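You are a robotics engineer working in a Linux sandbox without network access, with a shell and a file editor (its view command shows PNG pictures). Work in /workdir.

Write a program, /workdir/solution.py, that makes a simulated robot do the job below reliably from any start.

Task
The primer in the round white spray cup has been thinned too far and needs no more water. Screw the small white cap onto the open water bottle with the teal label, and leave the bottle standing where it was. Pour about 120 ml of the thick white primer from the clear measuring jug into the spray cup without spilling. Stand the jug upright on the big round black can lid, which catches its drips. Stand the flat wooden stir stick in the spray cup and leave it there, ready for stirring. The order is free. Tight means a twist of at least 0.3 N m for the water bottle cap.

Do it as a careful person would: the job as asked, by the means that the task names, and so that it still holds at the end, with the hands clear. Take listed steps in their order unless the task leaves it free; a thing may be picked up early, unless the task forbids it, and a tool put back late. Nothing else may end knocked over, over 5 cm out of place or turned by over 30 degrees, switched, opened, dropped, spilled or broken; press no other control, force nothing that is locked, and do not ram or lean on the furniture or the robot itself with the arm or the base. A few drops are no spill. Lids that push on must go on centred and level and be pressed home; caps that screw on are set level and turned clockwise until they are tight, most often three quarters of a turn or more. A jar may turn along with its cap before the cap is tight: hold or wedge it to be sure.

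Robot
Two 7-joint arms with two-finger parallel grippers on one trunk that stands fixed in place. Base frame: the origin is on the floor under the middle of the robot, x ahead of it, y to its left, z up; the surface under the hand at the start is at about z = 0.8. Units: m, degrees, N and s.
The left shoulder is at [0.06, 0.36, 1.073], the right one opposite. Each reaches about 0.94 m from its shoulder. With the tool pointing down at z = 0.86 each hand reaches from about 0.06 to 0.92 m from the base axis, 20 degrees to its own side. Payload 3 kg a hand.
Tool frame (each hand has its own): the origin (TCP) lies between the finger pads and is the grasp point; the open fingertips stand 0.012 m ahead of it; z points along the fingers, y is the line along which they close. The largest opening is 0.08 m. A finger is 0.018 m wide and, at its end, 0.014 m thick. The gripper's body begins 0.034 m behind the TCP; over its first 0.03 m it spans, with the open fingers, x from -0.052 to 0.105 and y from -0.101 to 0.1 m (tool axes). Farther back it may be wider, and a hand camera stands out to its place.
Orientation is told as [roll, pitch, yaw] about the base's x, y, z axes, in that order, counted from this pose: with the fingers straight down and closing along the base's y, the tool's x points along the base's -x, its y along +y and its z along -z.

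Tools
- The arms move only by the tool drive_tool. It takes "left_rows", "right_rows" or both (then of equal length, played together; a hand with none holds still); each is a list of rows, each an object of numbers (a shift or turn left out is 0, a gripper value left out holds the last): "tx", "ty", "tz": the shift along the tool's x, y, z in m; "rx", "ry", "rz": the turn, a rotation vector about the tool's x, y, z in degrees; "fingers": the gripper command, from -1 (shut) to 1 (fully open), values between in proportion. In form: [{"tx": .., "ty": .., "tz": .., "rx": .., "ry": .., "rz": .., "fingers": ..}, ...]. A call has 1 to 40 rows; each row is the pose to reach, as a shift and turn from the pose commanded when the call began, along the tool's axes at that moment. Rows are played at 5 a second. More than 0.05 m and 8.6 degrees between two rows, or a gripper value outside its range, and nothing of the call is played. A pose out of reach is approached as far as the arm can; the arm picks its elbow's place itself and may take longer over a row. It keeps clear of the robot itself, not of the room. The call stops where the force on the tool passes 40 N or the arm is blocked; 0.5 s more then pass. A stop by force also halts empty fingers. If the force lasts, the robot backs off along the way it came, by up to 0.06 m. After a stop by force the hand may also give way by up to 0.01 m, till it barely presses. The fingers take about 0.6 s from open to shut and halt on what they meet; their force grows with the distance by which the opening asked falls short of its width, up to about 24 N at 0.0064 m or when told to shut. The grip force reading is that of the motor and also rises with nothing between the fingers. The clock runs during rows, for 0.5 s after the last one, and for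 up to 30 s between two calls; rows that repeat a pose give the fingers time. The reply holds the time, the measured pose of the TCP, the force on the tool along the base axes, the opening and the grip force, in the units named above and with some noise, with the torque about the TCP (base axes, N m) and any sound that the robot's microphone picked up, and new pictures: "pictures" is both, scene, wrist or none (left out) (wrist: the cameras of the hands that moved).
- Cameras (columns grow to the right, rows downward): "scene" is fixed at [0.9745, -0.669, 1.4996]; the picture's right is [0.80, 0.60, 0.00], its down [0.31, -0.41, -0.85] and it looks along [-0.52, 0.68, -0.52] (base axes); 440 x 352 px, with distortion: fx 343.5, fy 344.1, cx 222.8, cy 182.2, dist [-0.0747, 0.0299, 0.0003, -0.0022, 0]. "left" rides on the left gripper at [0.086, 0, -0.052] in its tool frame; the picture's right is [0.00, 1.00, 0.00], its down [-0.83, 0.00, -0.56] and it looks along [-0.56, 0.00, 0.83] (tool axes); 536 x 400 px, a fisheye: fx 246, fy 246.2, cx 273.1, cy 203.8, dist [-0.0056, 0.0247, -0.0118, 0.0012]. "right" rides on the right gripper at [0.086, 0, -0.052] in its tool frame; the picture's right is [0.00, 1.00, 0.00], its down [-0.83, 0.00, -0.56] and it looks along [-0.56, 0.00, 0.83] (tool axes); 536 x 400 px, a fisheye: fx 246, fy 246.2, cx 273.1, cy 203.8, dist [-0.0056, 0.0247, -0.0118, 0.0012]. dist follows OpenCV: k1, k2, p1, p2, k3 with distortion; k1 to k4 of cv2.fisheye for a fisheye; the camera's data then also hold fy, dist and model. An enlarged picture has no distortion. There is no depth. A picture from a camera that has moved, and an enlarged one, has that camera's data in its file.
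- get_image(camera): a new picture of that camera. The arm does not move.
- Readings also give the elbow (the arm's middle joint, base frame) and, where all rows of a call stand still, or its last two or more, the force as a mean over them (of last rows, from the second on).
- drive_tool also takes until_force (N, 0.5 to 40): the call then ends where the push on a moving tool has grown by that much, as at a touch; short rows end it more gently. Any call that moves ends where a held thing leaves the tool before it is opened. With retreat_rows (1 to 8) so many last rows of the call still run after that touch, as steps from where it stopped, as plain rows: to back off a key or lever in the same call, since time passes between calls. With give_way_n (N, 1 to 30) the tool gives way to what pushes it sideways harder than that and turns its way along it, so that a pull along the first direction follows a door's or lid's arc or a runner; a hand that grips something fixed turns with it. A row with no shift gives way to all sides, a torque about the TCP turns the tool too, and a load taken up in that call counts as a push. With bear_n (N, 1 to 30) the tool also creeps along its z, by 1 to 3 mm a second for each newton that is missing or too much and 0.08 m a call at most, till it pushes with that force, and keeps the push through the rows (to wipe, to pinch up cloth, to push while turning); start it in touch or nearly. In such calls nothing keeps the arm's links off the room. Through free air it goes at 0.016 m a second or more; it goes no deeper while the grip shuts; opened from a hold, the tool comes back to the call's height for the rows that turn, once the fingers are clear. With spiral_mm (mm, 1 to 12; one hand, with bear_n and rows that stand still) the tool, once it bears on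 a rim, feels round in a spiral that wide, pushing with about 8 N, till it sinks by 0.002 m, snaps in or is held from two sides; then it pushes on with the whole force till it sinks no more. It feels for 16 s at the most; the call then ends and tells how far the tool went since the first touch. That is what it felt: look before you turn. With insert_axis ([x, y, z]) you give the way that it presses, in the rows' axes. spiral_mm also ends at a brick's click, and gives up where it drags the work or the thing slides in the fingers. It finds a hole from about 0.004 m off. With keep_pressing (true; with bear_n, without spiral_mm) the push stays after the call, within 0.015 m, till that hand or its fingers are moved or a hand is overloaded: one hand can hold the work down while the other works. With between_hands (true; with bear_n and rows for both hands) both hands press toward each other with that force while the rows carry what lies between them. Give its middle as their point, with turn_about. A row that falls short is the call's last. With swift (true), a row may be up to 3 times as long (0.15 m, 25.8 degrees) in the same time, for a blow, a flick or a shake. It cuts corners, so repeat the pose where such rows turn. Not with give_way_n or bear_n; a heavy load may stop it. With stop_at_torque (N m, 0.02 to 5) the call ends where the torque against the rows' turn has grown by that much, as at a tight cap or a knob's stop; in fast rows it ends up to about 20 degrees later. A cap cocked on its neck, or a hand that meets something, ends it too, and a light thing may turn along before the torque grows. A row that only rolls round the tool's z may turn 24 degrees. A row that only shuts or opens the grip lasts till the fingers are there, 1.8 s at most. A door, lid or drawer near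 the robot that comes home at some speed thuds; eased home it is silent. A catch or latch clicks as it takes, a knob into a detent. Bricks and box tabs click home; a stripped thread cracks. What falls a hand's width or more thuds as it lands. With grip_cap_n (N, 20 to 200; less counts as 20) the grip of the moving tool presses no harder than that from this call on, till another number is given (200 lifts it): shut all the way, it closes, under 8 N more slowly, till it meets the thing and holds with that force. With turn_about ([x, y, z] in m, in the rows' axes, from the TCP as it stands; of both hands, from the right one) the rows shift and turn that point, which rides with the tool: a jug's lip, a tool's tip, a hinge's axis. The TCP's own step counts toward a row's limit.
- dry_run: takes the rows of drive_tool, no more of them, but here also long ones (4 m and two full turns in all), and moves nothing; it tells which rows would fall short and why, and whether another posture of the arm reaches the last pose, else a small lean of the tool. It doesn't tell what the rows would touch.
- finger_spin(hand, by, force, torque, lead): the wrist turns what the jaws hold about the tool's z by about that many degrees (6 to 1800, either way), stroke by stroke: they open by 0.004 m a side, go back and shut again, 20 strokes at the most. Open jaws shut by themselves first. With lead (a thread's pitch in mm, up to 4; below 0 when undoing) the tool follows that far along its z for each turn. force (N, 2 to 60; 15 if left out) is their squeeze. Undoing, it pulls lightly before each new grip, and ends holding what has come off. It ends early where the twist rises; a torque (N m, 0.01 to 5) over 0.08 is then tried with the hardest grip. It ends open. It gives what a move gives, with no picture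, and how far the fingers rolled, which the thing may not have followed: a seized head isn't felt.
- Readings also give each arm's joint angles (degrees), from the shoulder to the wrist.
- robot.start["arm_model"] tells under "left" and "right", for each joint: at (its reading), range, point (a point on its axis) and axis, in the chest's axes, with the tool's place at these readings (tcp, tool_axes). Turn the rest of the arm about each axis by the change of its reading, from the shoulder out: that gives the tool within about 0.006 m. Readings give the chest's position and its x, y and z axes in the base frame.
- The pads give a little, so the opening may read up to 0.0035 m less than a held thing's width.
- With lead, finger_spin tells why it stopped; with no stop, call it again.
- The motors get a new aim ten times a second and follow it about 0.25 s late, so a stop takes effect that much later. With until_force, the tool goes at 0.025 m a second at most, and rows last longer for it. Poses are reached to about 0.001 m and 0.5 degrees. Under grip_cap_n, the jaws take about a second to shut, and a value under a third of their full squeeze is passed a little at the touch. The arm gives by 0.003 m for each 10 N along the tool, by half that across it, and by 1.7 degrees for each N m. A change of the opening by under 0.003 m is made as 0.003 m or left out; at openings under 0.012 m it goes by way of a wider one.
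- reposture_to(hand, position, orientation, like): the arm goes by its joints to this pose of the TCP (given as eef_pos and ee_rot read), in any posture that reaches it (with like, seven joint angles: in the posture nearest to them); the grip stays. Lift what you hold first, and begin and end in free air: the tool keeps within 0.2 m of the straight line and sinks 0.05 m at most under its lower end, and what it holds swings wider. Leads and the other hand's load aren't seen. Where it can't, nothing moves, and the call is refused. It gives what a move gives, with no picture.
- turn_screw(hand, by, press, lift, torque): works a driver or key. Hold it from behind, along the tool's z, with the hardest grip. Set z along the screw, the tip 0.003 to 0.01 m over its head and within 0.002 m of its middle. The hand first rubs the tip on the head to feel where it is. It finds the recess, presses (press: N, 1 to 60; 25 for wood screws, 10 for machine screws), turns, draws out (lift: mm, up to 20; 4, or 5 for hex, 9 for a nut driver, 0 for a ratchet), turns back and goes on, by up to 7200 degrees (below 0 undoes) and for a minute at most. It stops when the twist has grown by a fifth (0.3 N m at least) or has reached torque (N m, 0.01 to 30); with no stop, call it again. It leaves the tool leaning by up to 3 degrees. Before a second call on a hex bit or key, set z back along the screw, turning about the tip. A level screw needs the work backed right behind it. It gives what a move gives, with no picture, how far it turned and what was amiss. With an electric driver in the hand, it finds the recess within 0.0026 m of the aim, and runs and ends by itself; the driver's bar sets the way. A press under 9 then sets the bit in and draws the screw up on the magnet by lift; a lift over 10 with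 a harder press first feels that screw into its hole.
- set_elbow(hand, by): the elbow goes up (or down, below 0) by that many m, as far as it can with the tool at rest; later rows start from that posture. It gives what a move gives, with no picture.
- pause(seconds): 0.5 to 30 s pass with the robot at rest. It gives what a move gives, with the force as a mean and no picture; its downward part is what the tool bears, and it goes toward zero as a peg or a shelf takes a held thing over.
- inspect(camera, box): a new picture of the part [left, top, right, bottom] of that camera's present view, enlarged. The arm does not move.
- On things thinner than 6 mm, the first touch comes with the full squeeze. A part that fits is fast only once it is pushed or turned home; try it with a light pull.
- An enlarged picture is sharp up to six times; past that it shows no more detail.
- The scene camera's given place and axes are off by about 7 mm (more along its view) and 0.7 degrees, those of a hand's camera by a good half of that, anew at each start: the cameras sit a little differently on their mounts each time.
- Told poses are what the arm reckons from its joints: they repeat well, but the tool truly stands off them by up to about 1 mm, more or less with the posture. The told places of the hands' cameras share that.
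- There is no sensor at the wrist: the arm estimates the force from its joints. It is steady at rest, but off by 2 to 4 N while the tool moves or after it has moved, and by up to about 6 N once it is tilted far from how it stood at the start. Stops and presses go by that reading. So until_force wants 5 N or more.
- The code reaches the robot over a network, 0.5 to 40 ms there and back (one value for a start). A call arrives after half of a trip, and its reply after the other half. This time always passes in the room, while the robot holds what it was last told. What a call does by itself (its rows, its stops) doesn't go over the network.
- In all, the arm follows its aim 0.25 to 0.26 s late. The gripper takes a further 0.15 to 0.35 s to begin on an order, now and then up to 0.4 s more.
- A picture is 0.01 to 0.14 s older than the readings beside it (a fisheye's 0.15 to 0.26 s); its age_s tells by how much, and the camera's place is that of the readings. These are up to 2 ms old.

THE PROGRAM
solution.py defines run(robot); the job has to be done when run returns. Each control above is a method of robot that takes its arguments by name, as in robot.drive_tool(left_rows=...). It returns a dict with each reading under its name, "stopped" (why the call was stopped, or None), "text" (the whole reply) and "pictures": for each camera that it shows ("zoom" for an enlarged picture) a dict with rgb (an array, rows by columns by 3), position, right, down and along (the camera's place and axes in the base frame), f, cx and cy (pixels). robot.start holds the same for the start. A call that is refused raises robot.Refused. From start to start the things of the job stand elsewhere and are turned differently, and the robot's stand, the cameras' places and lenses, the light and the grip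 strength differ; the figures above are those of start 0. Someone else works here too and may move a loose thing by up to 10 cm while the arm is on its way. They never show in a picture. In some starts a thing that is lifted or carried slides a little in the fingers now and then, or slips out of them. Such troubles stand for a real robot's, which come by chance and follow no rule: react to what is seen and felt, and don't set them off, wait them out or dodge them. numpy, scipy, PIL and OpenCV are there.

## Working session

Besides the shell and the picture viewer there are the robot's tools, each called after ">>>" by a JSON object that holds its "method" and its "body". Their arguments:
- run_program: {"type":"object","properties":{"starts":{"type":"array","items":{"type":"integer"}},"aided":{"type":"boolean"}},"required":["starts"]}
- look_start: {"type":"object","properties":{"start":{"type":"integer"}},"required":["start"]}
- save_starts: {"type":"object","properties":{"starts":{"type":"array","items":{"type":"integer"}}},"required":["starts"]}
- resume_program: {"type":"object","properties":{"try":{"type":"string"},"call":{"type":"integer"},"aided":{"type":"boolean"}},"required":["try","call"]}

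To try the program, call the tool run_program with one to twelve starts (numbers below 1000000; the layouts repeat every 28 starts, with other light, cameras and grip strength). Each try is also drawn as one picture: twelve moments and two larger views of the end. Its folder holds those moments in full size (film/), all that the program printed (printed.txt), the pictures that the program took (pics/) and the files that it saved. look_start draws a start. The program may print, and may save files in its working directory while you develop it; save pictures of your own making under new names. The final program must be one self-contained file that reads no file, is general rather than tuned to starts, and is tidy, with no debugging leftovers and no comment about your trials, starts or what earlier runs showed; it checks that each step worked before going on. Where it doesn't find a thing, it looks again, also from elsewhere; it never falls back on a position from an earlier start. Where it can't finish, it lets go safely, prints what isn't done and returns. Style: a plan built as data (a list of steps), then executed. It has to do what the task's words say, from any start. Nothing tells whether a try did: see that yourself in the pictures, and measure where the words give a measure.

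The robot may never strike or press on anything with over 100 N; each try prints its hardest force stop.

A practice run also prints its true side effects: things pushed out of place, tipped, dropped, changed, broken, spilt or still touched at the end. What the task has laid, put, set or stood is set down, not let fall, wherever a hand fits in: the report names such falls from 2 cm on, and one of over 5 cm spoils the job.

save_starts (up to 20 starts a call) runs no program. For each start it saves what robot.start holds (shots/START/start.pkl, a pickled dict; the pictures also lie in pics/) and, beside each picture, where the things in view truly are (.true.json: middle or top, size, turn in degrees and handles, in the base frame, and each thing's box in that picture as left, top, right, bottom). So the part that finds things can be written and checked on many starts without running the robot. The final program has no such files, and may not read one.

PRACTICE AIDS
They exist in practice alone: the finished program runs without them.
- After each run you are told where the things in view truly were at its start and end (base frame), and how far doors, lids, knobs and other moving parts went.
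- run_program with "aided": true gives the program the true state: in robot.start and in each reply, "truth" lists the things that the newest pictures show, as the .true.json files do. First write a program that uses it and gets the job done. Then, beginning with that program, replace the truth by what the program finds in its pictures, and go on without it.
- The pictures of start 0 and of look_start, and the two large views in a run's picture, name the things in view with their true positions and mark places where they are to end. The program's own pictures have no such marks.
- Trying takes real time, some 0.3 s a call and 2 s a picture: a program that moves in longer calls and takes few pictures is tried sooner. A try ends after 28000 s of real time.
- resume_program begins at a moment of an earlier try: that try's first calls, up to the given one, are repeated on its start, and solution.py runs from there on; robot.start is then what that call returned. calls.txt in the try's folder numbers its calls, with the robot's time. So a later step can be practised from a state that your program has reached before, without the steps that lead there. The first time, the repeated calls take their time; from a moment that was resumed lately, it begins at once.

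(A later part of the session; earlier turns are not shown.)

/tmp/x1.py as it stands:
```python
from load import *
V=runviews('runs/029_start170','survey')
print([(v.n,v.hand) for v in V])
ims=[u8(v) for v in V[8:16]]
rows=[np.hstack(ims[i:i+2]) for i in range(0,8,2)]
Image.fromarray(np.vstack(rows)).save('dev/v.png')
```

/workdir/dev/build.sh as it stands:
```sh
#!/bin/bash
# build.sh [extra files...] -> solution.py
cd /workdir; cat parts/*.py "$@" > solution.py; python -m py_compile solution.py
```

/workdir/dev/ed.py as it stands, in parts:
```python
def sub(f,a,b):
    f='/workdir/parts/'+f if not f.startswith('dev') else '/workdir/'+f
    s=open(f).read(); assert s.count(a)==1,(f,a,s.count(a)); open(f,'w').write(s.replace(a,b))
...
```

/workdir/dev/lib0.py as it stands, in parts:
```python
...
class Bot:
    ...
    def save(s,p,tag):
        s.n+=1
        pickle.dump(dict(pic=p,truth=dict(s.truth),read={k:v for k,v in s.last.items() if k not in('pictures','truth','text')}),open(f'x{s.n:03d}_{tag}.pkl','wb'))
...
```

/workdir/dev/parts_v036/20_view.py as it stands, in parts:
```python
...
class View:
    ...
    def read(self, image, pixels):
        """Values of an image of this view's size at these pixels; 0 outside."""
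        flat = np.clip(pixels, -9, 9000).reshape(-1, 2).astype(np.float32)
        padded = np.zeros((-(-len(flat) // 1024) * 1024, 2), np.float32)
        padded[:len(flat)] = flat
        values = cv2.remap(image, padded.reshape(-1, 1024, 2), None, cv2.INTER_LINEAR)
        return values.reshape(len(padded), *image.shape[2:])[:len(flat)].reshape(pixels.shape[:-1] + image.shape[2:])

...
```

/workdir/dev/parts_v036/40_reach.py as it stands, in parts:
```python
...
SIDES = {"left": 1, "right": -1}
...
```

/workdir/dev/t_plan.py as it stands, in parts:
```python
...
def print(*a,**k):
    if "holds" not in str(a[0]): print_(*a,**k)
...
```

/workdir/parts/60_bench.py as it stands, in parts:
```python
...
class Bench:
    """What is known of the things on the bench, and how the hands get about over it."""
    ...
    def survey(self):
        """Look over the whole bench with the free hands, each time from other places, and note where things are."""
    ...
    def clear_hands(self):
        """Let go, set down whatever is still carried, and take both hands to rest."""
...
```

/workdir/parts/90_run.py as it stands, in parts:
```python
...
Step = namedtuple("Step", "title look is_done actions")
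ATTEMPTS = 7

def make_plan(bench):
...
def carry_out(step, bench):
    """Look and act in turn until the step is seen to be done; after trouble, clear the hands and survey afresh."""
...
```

>>> {"method": "run_program", "body": {"starts": [240,241,244,245,224,226,228,229,230,231,234,235]}}

```text
start 240: the program ran to its end; ended at 827 s after 358 calls; force stops 0; side effects: none; picture: runs/040_start240/film.png
truly, at the start (base frame, m): water bottle middle [0.397, -0.43, 0.899], turned 91.0 degrees; measuring jug middle [0.51, -0.035, 0.872], turned -90.0 degrees; spray cup middle [0.875, -0.22, 0.86], turned -2.0 degrees; primer can lid middle [0.48, 0.18, 0.804], turned -90.0 degrees; stir stick middle [0.353, -0.01, 0.802], turned -89.0 degrees; water bottle cap middle [0.47, -0.35, 0.805], turned -90.0 degrees
truly, at the end (base frame, m): water bottle middle [0.398, -0.429, 0.899], turned 92.0 degrees; measuring jug middle [0.49, 0.171, 0.881], turned -42.0 degrees; spray cup middle [0.875, -0.22, 0.86], turned -2.0 degrees; primer can lid middle [0.48, 0.18, 0.804], turned -90.0 degrees; stir stick middle [0.504, -0.226, 0.802], turned -129.0 degrees; water bottle cap middle [0.398, -0.429, 0.997], turned 152.0 degrees
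truly, parts that move: gun battery latch turns from 0 (shut) to 45 (open) degrees: -0 at the start, -0 to -0 on the way, -0 at the end; primer can bail turns from 127 (shut) to 0 (open) degrees: 127 at the start, 127 to 127 on the way, 127 at the end
the jug holds 344 ml, so 0 ml have been poured
pour about 120 ml of primer into the spray cup: the right hand ended 0.120 m and 0 degrees off its goal: stopped in row 4 (right hand): the held thing left the tool; the commanded pose is now the measured one
the jug holds 340 ml, so 3 ml have been poured
the jug holds 230 ml, so 114 ml have been poured
the jug holds 225 ml, so 119 ml have been poured
stand the stir stick in the spray cup: the right hand ended 0.000 m and 0 degrees off its goal: stopped in row 5 (right hand): the held thing left the tool; the commanded pose is now the measured one
stand the stir stick in the spray cup: the right hand ended 0.629 m and 95 degrees off its goal: stopped in row 6 (right hand): the held thing left the tool; the commanded pose is now the measured one
stand the stir stick in the spray cup: no hand finds a way to stand the stick
stand the stir stick in the spray cup: the stick no longer shows where it was
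stand the stir stick in the spray cup: the right hand ended 0.166 m and 38 degrees off its goal: stopped in row 20 (right hand): the held thing left the tool; the commanded pose is now the measured one
stand the stir stick in the spray cup: the right hand ended 0.325 m and 90 degrees off its goal: stopped in row 4 (right hand): the held thing left the tool; the commanded pose is now the measured one
stand the stir stick in the spray cup: no hand finds a way to stand the stick
done: pour about 120 ml of primer into the spray cup
done: stand the jug on the can lid
done: screw the cap onto the water bottle
NOT DONE: stand the stir stick in the spray cup

start 241: the program ran to its end; ended at 431 s after 191 calls; force stops 0; side effects: none; picture: runs/040_start241/film.png
truly, at the start (base frame, m): water bottle middle [0.338, -0.131, 0.899], turned -163.0 degrees; measuring jug middle [0.41, 0.115, 0.872], turned -90.0 degrees; spray cup middle [0.64, 0.207, 0.86], turned -167.0 degrees; primer can lid middle [0.38, 0.33, 0.804], turned -90.0 degrees; stir stick middle [0.245, 0.035, 0.802], turned 87.0 degrees; water bottle cap middle [0.37, -0.2, 0.805], turned -90.0 degrees
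truly, at the end (base frame, m): water bottle middle [0.336, -0.132, 0.899], turned -156.0 degrees; measuring jug middle [0.383, 0.318, 0.881], turned -91.0 degrees; spray cup middle [0.634, 0.216, 0.86], turned -167.0 degrees; primer can lid middle [0.38, 0.33, 0.804], turned -90.0 degrees; stir stick middle [0.616, 0.242, 0.957], turned -57.0 degrees
truly, parts that move: primer can bail turns from 127 (shut) to 0 (open) degrees: 127 at the start, 127 to 127 on the way, 127 at the end; gun battery latch turns from 0 (shut) to 45 (open) degrees: -0 at the start, -0 to -0 on the way, -0 at the end
the jug holds 384 ml, so 0 ml have been poured
the jug holds 263 ml, so 121 ml have been poured
the jug holds 264 ml, so 120 ml have been poured
stand the stir stick in the spray cup: the stick no longer shows where it was
done: pour about 120 ml of primer into the spray cup
done: stand the jug on the can lid
done: screw the cap onto the water bottle
done: stand the stir stick in the spray cup

start 244: the program ran to its end; ended at 386 s after 167 calls; force stops 0; side effects: none; picture: runs/040_start244/film.png
truly, at the start (base frame, m): water bottle middle [0.408, -0.128, 0.899], turned 128.0 degrees; measuring jug middle [0.395, 0.058, 0.872], turned -82.0 degrees; spray cup middle [0.64, 0.093, 0.86], turned -10.0 degrees; primer can lid middle [0.38, 0.33, 0.804], turned -90.0 degrees; stir stick middle [0.261, 0.049, 0.802], turned 76.0 degrees; paint can key middle [0.784, 0.271, 0.803], turned -51.0 degrees
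truly, at the end (base frame, m): water bottle middle [0.409, -0.126, 0.899], turned 120.0 degrees; measuring jug middle [0.381, 0.317, 0.881], turned -94.0 degrees; spray cup middle [0.643, 0.093, 0.86], turned -8.0 degrees; primer can lid middle [0.38, 0.33, 0.804], turned -90.0 degrees; stir stick middle [0.669, 0.08, 0.957], turned 157.0 degrees
truly, parts that move: primer can bail turns from 127 (shut) to 0 (open) degrees: 127 at the start, 127 to 127 on the way, 127 at the end
the jug holds 286 ml, so 0 ml have been poured
the jug holds 159 ml, so 127 ml have been poured
the jug holds 160 ml, so 126 ml have been poured
done: pour about 120 ml of primer into the spray cup
done: stand the jug on the can lid
done: screw the cap onto the water bottle
done: stand the stir stick in the spray cup

start 245: the program ran to its end; ended at 347 s after 146 calls; force stops 0; side effects: none; picture: runs/040_start245/film.png
truly, at the start (base frame, m): water bottle middle [0.619, -0.373, 0.899], turned 57.0 degrees; measuring jug middle [0.574, 0.032, 0.872], turned -92.0 degrees; spray cup middle [0.859, 0.008, 0.86], turned -149.0 degrees; primer can lid middle [0.58, 0.28, 0.804], turned -90.0 degrees; stir stick middle [0.447, -0.19, 0.802], turned 86.0 degrees; water bottle cap middle [0.57, -0.25, 0.805], turned -90.0 degrees
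truly, at the end (base frame, m): water bottle middle [0.62, -0.373, 0.899], turned 52.0 degrees; measuring jug middle [0.583, 0.262, 0.881], turned -90.0 degrees; spray cup middle [0.858, 0.011, 0.86], turned -149.0 degrees; primer can lid middle [0.58, 0.28, 0.804], turned -90.0 degrees; stir stick middle [0.895, 0.012, 0.93], turned -180.0 degrees; water bottle cap middle [0.62, -0.373, 0.997], turned 76.0 degrees
the jug holds 354 ml, so 0 ml have been poured
the jug holds 239 ml, so 115 ml have been poured
the jug holds 239 ml, so 115 ml have been poured
done: pour about 120 ml of primer into the spray cup
done: stand the jug on the can lid
done: screw the cap onto the water bottle
done: stand the stir stick in the spray cup

start 224: the program ran to its end; ended at 386 s after 166 calls; force stops 0; side effects: none; picture: runs/040_start224/film.png
truly, at the start (base frame, m): water bottle middle [0.386, -0.261, 0.899], turned -81.0 degrees; measuring jug middle [0.475, 0.018, 0.872], turned 87.0 degrees; spray cup middle [0.852, 0.028, 0.86], turned 4.0 degrees; primer can lid middle [0.48, 0.28, 0.804], turned -90.0 degrees; stir stick middle [0.338, 0.05, 0.802], turned -97.0 degrees
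truly, at the end (base frame, m): water bottle middle [0.385, -0.26, 0.899], turned -78.0 degrees; measuring jug middle [0.464, 0.278, 0.881], turned -166.0 degrees; spray cup middle [0.855, 0.028, 0.86], turned 5.0 degrees; primer can lid middle [0.48, 0.28, 0.804], turned -90.0 degrees; stir stick middle [0.886, 0.032, 0.957], turned -172.0 degrees; water bottle cap middle [0.385, -0.26, 0.997], turned 42.0 degrees
truly, parts that move: primer can bail turns from 127 (shut) to 0 (open) degrees: 127 at the start, 127 to 127 on the way, 127 at the end
the jug holds 297 ml, so 0 ml have been poured
the jug holds 175 ml, so 122 ml have been poured
the jug holds 178 ml, so 120 ml have been poured
done: pour about 120 ml of primer into the spray cup
done: stand the jug on the can lid
done: screw the cap onto the water bottle
done: stand the stir stick in the spray cup

start 226: the program ran to its end; ended at 504 s after 218 calls; force stops 0; side effects: none; picture: runs/040_start226/film.png
truly, at the start (base frame, m): water bottle middle [0.395, -0.177, 0.899], turned 12.0 degrees; measuring jug middle [0.39, 0.029, 0.872], turned -86.0 degrees; spray cup middle [0.858, -0.129, 0.86], turned -121.0 degrees; primer can lid middle [0.38, 0.28, 0.804], turned -90.0 degrees; stir stick middle [0.27, -0.05, 0.802], turned -90.0 degrees
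truly, at the end (base frame, m): water bottle middle [0.396, -0.177, 0.899], turned 17.0 degrees; measuring jug middle [0.394, 0.277, 0.881], turned -17.0 degrees; spray cup middle [0.86, -0.129, 0.86], turned -120.0 degrees; primer can lid middle [0.38, 0.28, 0.804], turned -90.0 degrees; stir stick middle [0.886, -0.114, 0.957], turned -152.0 degrees; gun battery middle [0.606, 0.764, 1.031], turned -6.0 degrees; water bottle cap middle [0.396, -0.177, 0.997], turned 83.0 degrees
truly, parts that move: gun battery latch turns from 0 (shut) to 45 (open) degrees: -0 at the start, -0 to -0 on the way, -0 at the end; primer can bail turns from 127 (shut) to 0 (open) degrees: 127 at the start, 127 to 127 on the way, 127 at the end
the jug holds 335 ml, so 0 ml have been poured
the jug holds 230 ml, so 105 ml have been poured
the jug holds 217 ml, so 119 ml have been poured
the jug holds 216 ml, so 119 ml have been poured
done: pour about 120 ml of primer into the spray cup
done: stand the jug on the can lid
done: screw the cap onto the water bottle
done: stand the stir stick in the spray cup

start 228: the program ran to its end; ended at 357 s after 148 calls; force stops 0; side effects: none; picture: runs/040_start228/film.png
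truly, at the start (base frame, m): water bottle middle [0.348, -0.12, 0.899], turned 93.0 degrees; measuring jug middle [0.41, 0.065, 0.872], turned -90.0 degrees; spray cup middle [0.694, -0.124, 0.86], turned -146.0 degrees; primer can lid middle [0.38, 0.28, 0.804], turned -90.0 degrees; stir stick middle [0.282, -0.196, 0.802], turned 87.0 degrees
truly, at the end (base frame, m): water bottle middle [0.347, -0.119, 0.899], turned 96.0 degrees; measuring jug middle [0.385, 0.265, 0.881], turned -74.0 degrees; spray cup middle [0.695, -0.128, 0.86], turned -148.0 degrees; primer can lid middle [0.38, 0.28, 0.804], turned -90.0 degrees; stir stick middle [0.721, -0.114, 0.957], turned -159.0 degrees; gun battery middle [0.606, 0.764, 1.031], turned -6.0 degrees
truly, parts that move: primer can bail turns from 127 (shut) to 0 (open) degrees: 127 at the start, 127 to 127 on the way, 127 at the end
the jug holds 336 ml, so 0 ml have been poured
the jug holds 211 ml, so 125 ml have been poured
the jug holds 212 ml, so 124 ml have been poured
done: pour about 120 ml of primer into the spray cup
done: stand the jug on the can lid
done: screw the cap onto the water bottle
done: stand the stir stick in the spray cup

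start 229: the program ran to its end; ended at 479 s after 219 calls; force stops 0; side effects: none; picture: runs/040_start229/film.png
truly, at the start (base frame, m): water bottle middle [0.336, -0.233, 0.899], turned 45.0 degrees; measuring jug middle [0.364, -0.03, 0.872], turned 81.0 degrees; spray cup middle [0.611, -0.016, 0.86], turned -76.0 degrees; primer can lid middle [0.38, 0.18, 0.804], turned -90.0 degrees; stir stick middle [0.225, -0.115, 0.802], turned 90.0 degrees; water bottle cap middle [0.37, -0.35, 0.805], turned -90.0 degrees
truly, at the end (base frame, m): water bottle middle [0.336, -0.232, 0.899], turned 41.0 degrees; measuring jug middle [0.384, 0.167, 0.881], turned -83.0 degrees; spray cup middle [0.611, -0.014, 0.86], turned -74.0 degrees; primer can lid middle [0.38, 0.179, 0.804], turned -90.0 degrees; stir stick middle [0.629, 0.011, 0.957], turned -126.0 degrees; gun battery latch middle [0.546, 0.67, 1.032], turned to -0.0 degrees (shut 0.0, open 45.0); gun battery middle [0.606, 0.664, 1.031], turned -6.0 degrees; water bottle cap middle [0.336, -0.232, 0.997], turned 160.0 degrees; spray gun middle [0.676, 0.657, 0.911], turned -6.0 degrees
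truly, parts that move: gun battery latch turns from 0 (shut) to 45 (open) degrees: -0 at the start, -0 to -0 on the way, -0 at the end
the jug holds 390 ml, so 0 ml have been poured
the jug holds 283 ml, so 107 ml have been poured
the jug holds 255 ml, so 135 ml have been poured
the jug holds 256 ml, so 134 ml have been poured
done: pour about 120 ml of primer into the spray cup
done: stand the jug on the can lid
done: screw the cap onto the water bottle
done: stand the stir stick in the spray cup

start 230: the program ran to its end; ended at 357 s after 147 calls; force stops 0; side effects: none; picture: runs/040_start230/film.png
truly, at the start (base frame, m): water bottle middle [0.513, -0.069, 0.899], turned 124.0 degrees; measuring jug middle [0.51, 0.115, 0.872], turned -90.0 degrees; spray cup middle [0.738, -0.056, 0.86], turned 80.0 degrees; primer can lid middle [0.48, 0.33, 0.804], turned -90.0 degrees; stir stick middle [0.356, 0.082, 0.802], turned -110.0 degrees; water bottle cap middle [0.47, -0.2, 0.805], turned -90.0 degrees
truly, at the end (base frame, m): water bottle middle [0.513, -0.068, 0.899], turned 121.0 degrees; measuring jug middle [0.492, 0.34, 0.881], turned 28.0 degrees; spray cup middle [0.723, -0.067, 0.86], turned 72.0 degrees; primer can lid middle [0.48, 0.33, 0.804], turned -90.0 degrees; stir stick middle [0.727, -0.097, 0.957], turned 99.0 degrees
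truly, parts that move: primer can bail turns from 127 (shut) to 0 (open) degrees: 127 at the start, 127 to 127 on the way, 127 at the end
the jug holds 311 ml, so 0 ml have been poured
the jug holds 181 ml, so 130 ml have been poured
the jug holds 182 ml, so 129 ml have been poured
done: pour about 120 ml of primer into the spray cup
done: stand the jug on the can lid
done: screw the cap onto the water bottle
done: stand the stir stick in the spray cup

start 231: the program ran to its end; ended at 375 s after 164 calls; force stops 0; side effects: none; picture: runs/040_start231/film.png
truly, at the start (base frame, m): water bottle middle [0.437, -0.224, 0.899], turned -6.0 degrees; measuring jug middle [0.424, -0.039, 0.872], turned 105.0 degrees; spray cup middle [0.803, -0.111, 0.86], turned -95.0 degrees; primer can lid middle [0.43, 0.23, 0.804], turned -90.0 degrees; stir stick middle [0.306, -0.059, 0.802], turned -90.0 degrees; water bottle cap middle [0.42, -0.3, 0.805], turned -90.0 degrees
truly, at the end (base frame, m): water bottle middle [0.438, -0.223, 0.899], turned -12.0 degrees; measuring jug middle [0.414, 0.235, 0.881], turned 147.0 degrees; spray cup middle [0.806, -0.119, 0.86], turned -98.0 degrees; primer can lid middle [0.43, 0.23, 0.804], turned -90.0 degrees; stir stick middle [0.769, -0.119, 0.931], turned 1.0 degrees; gun battery latch middle [0.596, 0.72, 1.032], turned to -0.0 degrees (shut 0.0, open 45.0); water bottle cap middle [0.438, -0.223, 0.997], turned 76.0 degrees; gun battery middle [0.656, 0.714, 1.031], turned -6.0 degrees
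truly, parts that move: gun battery latch turns from 0 (shut) to 45 (open) degrees: -0 at the start, -0 to -0 on the way, -0 at the end; primer can bail turns from 127 (shut) to 0 (open) degrees: 127 at the start, 127 to 127 on the way, 127 at the end
the jug holds 397 ml, so 0 ml have been poured
the jug holds 279 ml, so 118 ml have been poured
the jug holds 278 ml, so 119 ml have been poured
done: pour about 120 ml of primer into the spray cup
done: stand the jug on the can lid
done: screw the cap onto the water bottle
done: stand the stir stick in the spray cup

start 234: the program ran to its end; ended at 499 s after 220 calls; force stops 0; side effects: none; picture: runs/040_start234/film.png
truly, at the start (base frame, m): water bottle middle [0.442, -0.102, 0.899], turned 21.0 degrees; measuring jug middle [0.413, 0.066, 0.872], turned -91.0 degrees; spray cup middle [0.657, 0.197, 0.86], turned 23.0 degrees; primer can lid middle [0.43, 0.33, 0.804], turned -90.0 degrees; stir stick middle [0.32, 0.0, 0.802], turned -90.0 degrees; water bottle cap middle [0.42, -0.2, 0.805], turned -90.0 degrees
truly, at the end (base frame, m): water bottle middle [0.443, -0.102, 0.899], turned 25.0 degrees; measuring jug middle [0.438, 0.321, 0.881], turned -64.0 degrees; spray cup middle [0.656, 0.2, 0.86], turned 27.0 degrees; primer can lid middle [0.43, 0.331, 0.804], turned -90.0 degrees; stir stick middle [0.683, 0.175, 0.93], turned 137.0 degrees
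truly, parts that move: primer can bail turns from 127 (shut) to 0 (open) degrees: 127 at the start, 127 to 127 on the way, 127 at the end
the jug holds 365 ml, so 0 ml have been poured
pour about 120 ml of primer into the spray cup: the left hand ended 0.081 m and 0 degrees off its goal: stopped in row 5 (left hand): the held thing left the tool; the commanded pose is now the measured one
the jug holds 361 ml, so 4 ml have been poured
the jug holds 260 ml, so 105 ml have been poured
the jug holds 234 ml, so 131 ml have been poured
the jug holds 234 ml, so 131 ml have been poured
done: pour about 120 ml of primer into the spray cup
done: stand the jug on the can lid
done: screw the cap onto the water bottle
done: stand the stir stick in the spray cup

start 235: the program ran to its end; ended at 582 s after 229 calls; force stops 0; side effects: none; picture: runs/040_start235/film.png
truly, at the start (base frame, m): water bottle middle [0.391, -0.22, 0.899], turned 104.0 degrees; measuring jug middle [0.375, -0.061, 0.872], turned -66.0 degrees; spray cup middle [0.704, -0.363, 0.86], turned 55.0 degrees; primer can lid middle [0.38, 0.18, 0.804], turned -90.0 degrees; stir stick middle [0.27, -0.15, 0.802], turned -90.0 degrees; water bottle cap middle [0.37, -0.35, 0.805], turned -90.0 degrees
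truly, at the end (base frame, m): water bottle middle [0.391, -0.221, 0.899], turned 107.0 degrees; measuring jug middle [0.366, 0.178, 0.881], turned 177.0 degrees; spray cup middle [0.698, -0.375, 0.86], turned 53.0 degrees; primer can lid middle [0.38, 0.18, 0.804], turned -90.0 degrees; stir stick middle [0.725, -0.361, 0.957], turned -155.0 degrees; gun battery latch middle [0.546, 0.67, 1.032], turned to -0.0 degrees (shut 0.0, open 45.0); gun battery middle [0.606, 0.664, 1.031], turned -6.0 degrees; water bottle cap middle [0.391, -0.221, 0.997], turned 29.0 degrees; spray gun middle [0.676, 0.657, 0.911], turned -6.0 degrees
truly, parts that move: primer can bail turns from 127 (shut) to 0 (open) degrees: 127 at the start, 127 to 127 on the way, 127 at the end; gun battery latch turns from 0 (shut) to 45 (open) degrees: -0 at the start, -0 to -0 on the way, -0 at the end; spray gun flow knob turns from 0 (shut) to 180 (open) degrees: 90 at the start, 90 to 90 on the way, 90 at the end
the jug holds 401 ml, so 0 ml have been poured
pour about 120 ml of primer into the spray cup: the cup no longer shows where it was
the jug holds 411 ml, so -10 ml have been poured
pour about 120 ml of primer into the spray cup: the jug no longer shows where it was
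the jug holds 404 ml, so -3 ml have been poured
pour about 120 ml of primer into the spray cup: the jug's spout cannot be made out
the jug holds 403 ml, so -2 ml have been poured
the jug holds 285 ml, so 116 ml have been poured
the jug holds 283 ml, so 118 ml have been poured
done: pour about 120 ml of primer into the spray cup
done: stand the jug on the can lid
done: screw the cap onto the water bottle
done: stand the stir stick in the spray cup
```

```bash
cd /workdir && cmp solution.py dev/solution_clean_040.py && echo same && cat > dev/ends.py <<'E'
from PIL import Image, ImageDraw
import glob,sys
ds=sorted(glob.glob('runs/%s_start*'%sys.argv[1]))
ims=[]
for d in ds:
    im=Image.open(sorted(glob.glob(d+'/film/*'))[-1]).convert('RGB')
    w,h=im.size; im=im.crop((int(w*.11),0,int(w*.89),h)); im=im.resize((440,int(440*im.height/im.width)))
    ImageDraw.Draw(im).text((5,5),d[-3:],fill=(255,0,0)); ims.append(im)
w,h=ims[0].size
M=Image.new('RGB',(4*w,-(-len(ims)//4)*h))
for i,im in enumerate(ims): M.paste(im,((i%4)*w,(i//4)*h))
M.save('/tmp/ends.png')
E
python dev/ends.py 040; ls runs/040_start240/film
```

```text
same
00_0s.png
01_37s.png
02_72s.png
03_104s.png
04_138s.png
05_182s.png
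06_245s.png
07_337s.png
08_423s.png
09_525s.png
10_689s.png
11_827s.png
```

View /tmp/ends.png

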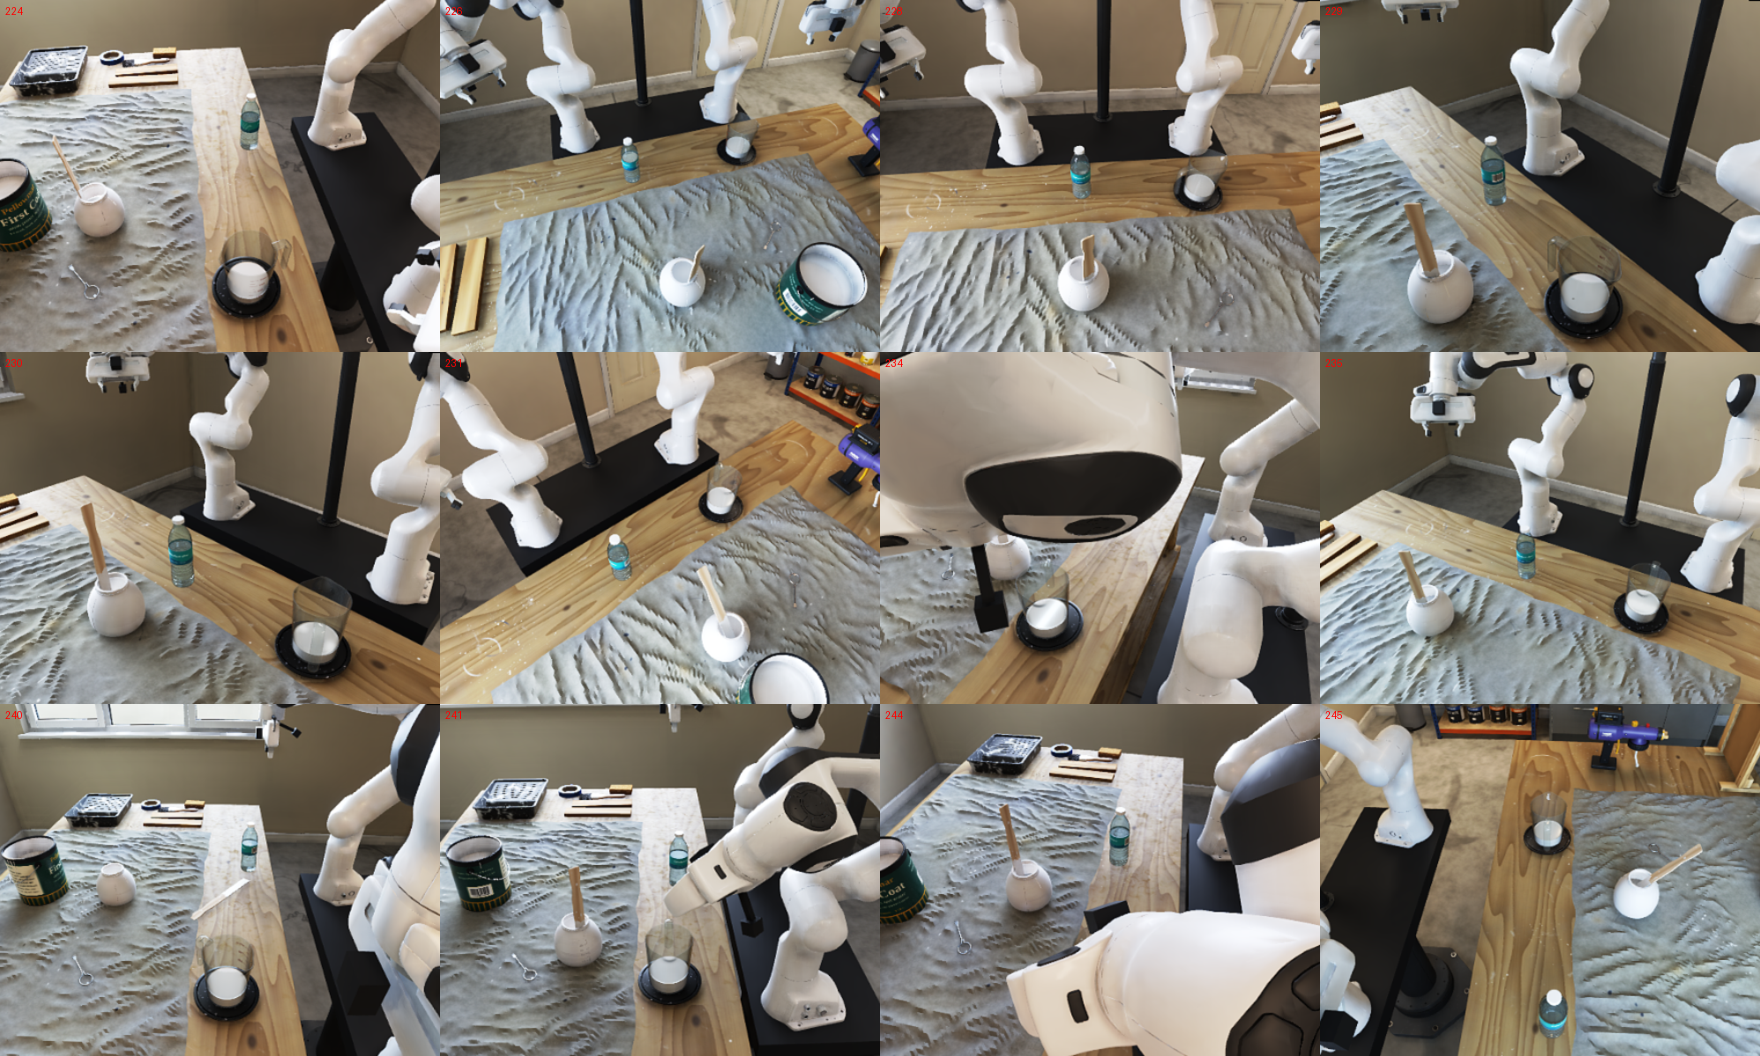

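View /workdir/runs/040_start240/film.png

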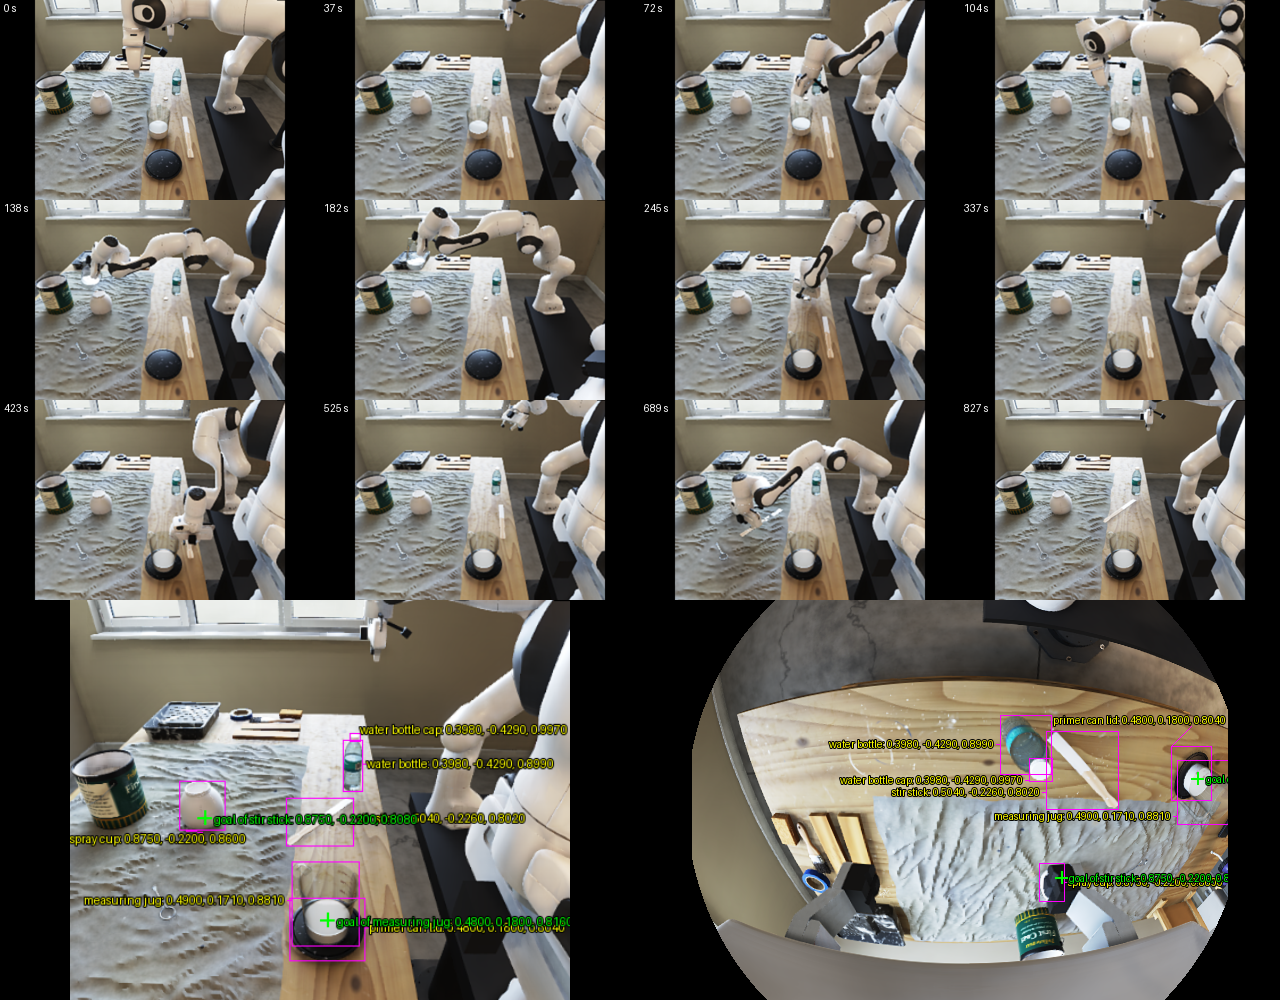

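```bash
cd /workdir && cat dev/x1.py | head -30; tail -3 runs/040_start240/calls.txt; ls shots | head -3; ls shots/* | head
```

```text
exec(open('/workdir/dev/load.py').read())
for c in ((0.0557,0.134),(0.0537,0.1292),(0.0546,0.131),(0.055,0.132)):
    CREST=c; print(c,[round(kept_at(t)) for t in (62,63,64,66,68,70,71)])
356 822.1 s drive_tool
357 823.6 s drive_tool
358 826.6 s drive_tool
0
1
10
shots/0:
pics
start.pkl

shots/1:
pics
start.pkl

shots/10:
pics
```

```bash
cd /workdir && python - <<'E'
exec(open('dev/ed.py').read())
sub('90_run.py','ATTEMPTS = 7','ATTEMPTS = 12')
E
cat > dev/x_stick.py <<'E'

def run(robot):
    start = dict(robot.start)
    pictures = {h: robot.get_image(camera=h)["pictures"][h] for h in SIDES}
    print("model" , "arm_model" in start)
    try:
        robot.start["pictures"] = pictures
    except Exception as e:
        print(e)
    bench = Bench(robot)
    bench.survey()
    print(carry_out(make_plan(bench)[-1], bench))
    bench.clear_hands()
E
dev/build.sh dev/x_stick.py
```

```text
(no output)
```

>>> {"method": "resume_program", "body": {"try": "040_start240", "call": 358}}

```text
start 240: the program ran to its end; ended at 920 s after 39 calls; force stops 0; side effects: none; picture: runs/041_start240/film.png
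truly, at the start (base frame, m): water bottle middle [0.397, -0.43, 0.899], turned 91.0 degrees; measuring jug middle [0.51, -0.035, 0.872], turned -90.0 degrees; spray cup middle [0.875, -0.22, 0.86], turned -2.0 degrees; primer can lid middle [0.48, 0.18, 0.804], turned -90.0 degrees; stir stick middle [0.353, -0.01, 0.802], turned -89.0 degrees; water bottle cap middle [0.47, -0.35, 0.805], turned -90.0 degrees
truly, at the end (base frame, m): water bottle middle [0.398, -0.429, 0.899], turned 92.0 degrees; measuring jug middle [0.49, 0.171, 0.881], turned -42.0 degrees; spray cup middle [0.874, -0.222, 0.86], turned -2.0 degrees; primer can lid middle [0.48, 0.18, 0.804], turned -90.0 degrees; stir stick middle [0.857, -0.248, 0.957], turned 56.0 degrees; water bottle cap middle [0.398, -0.429, 0.997], turned 152.0 degrees; gun battery middle [0.706, 0.664, 1.031], turned -6.0 degrees
truly, parts that move: gun battery latch turns from 0 (shut) to 45 (open) degrees: -0 at the start, -0 to -0 on the way, -0 at the end; primer can bail turns from 127 (shut) to 0 (open) degrees: 127 at the start, 127 to 127 on the way, 127 at the end
model True
True
```

```bash
cd /workdir && dev/build.sh && diff dev/solution_clean_040.py solution.py; cp solution.py dev/solution_clean_042.py
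```

```text
1828c1828
< ATTEMPTS = 7
---
> ATTEMPTS = 12
```

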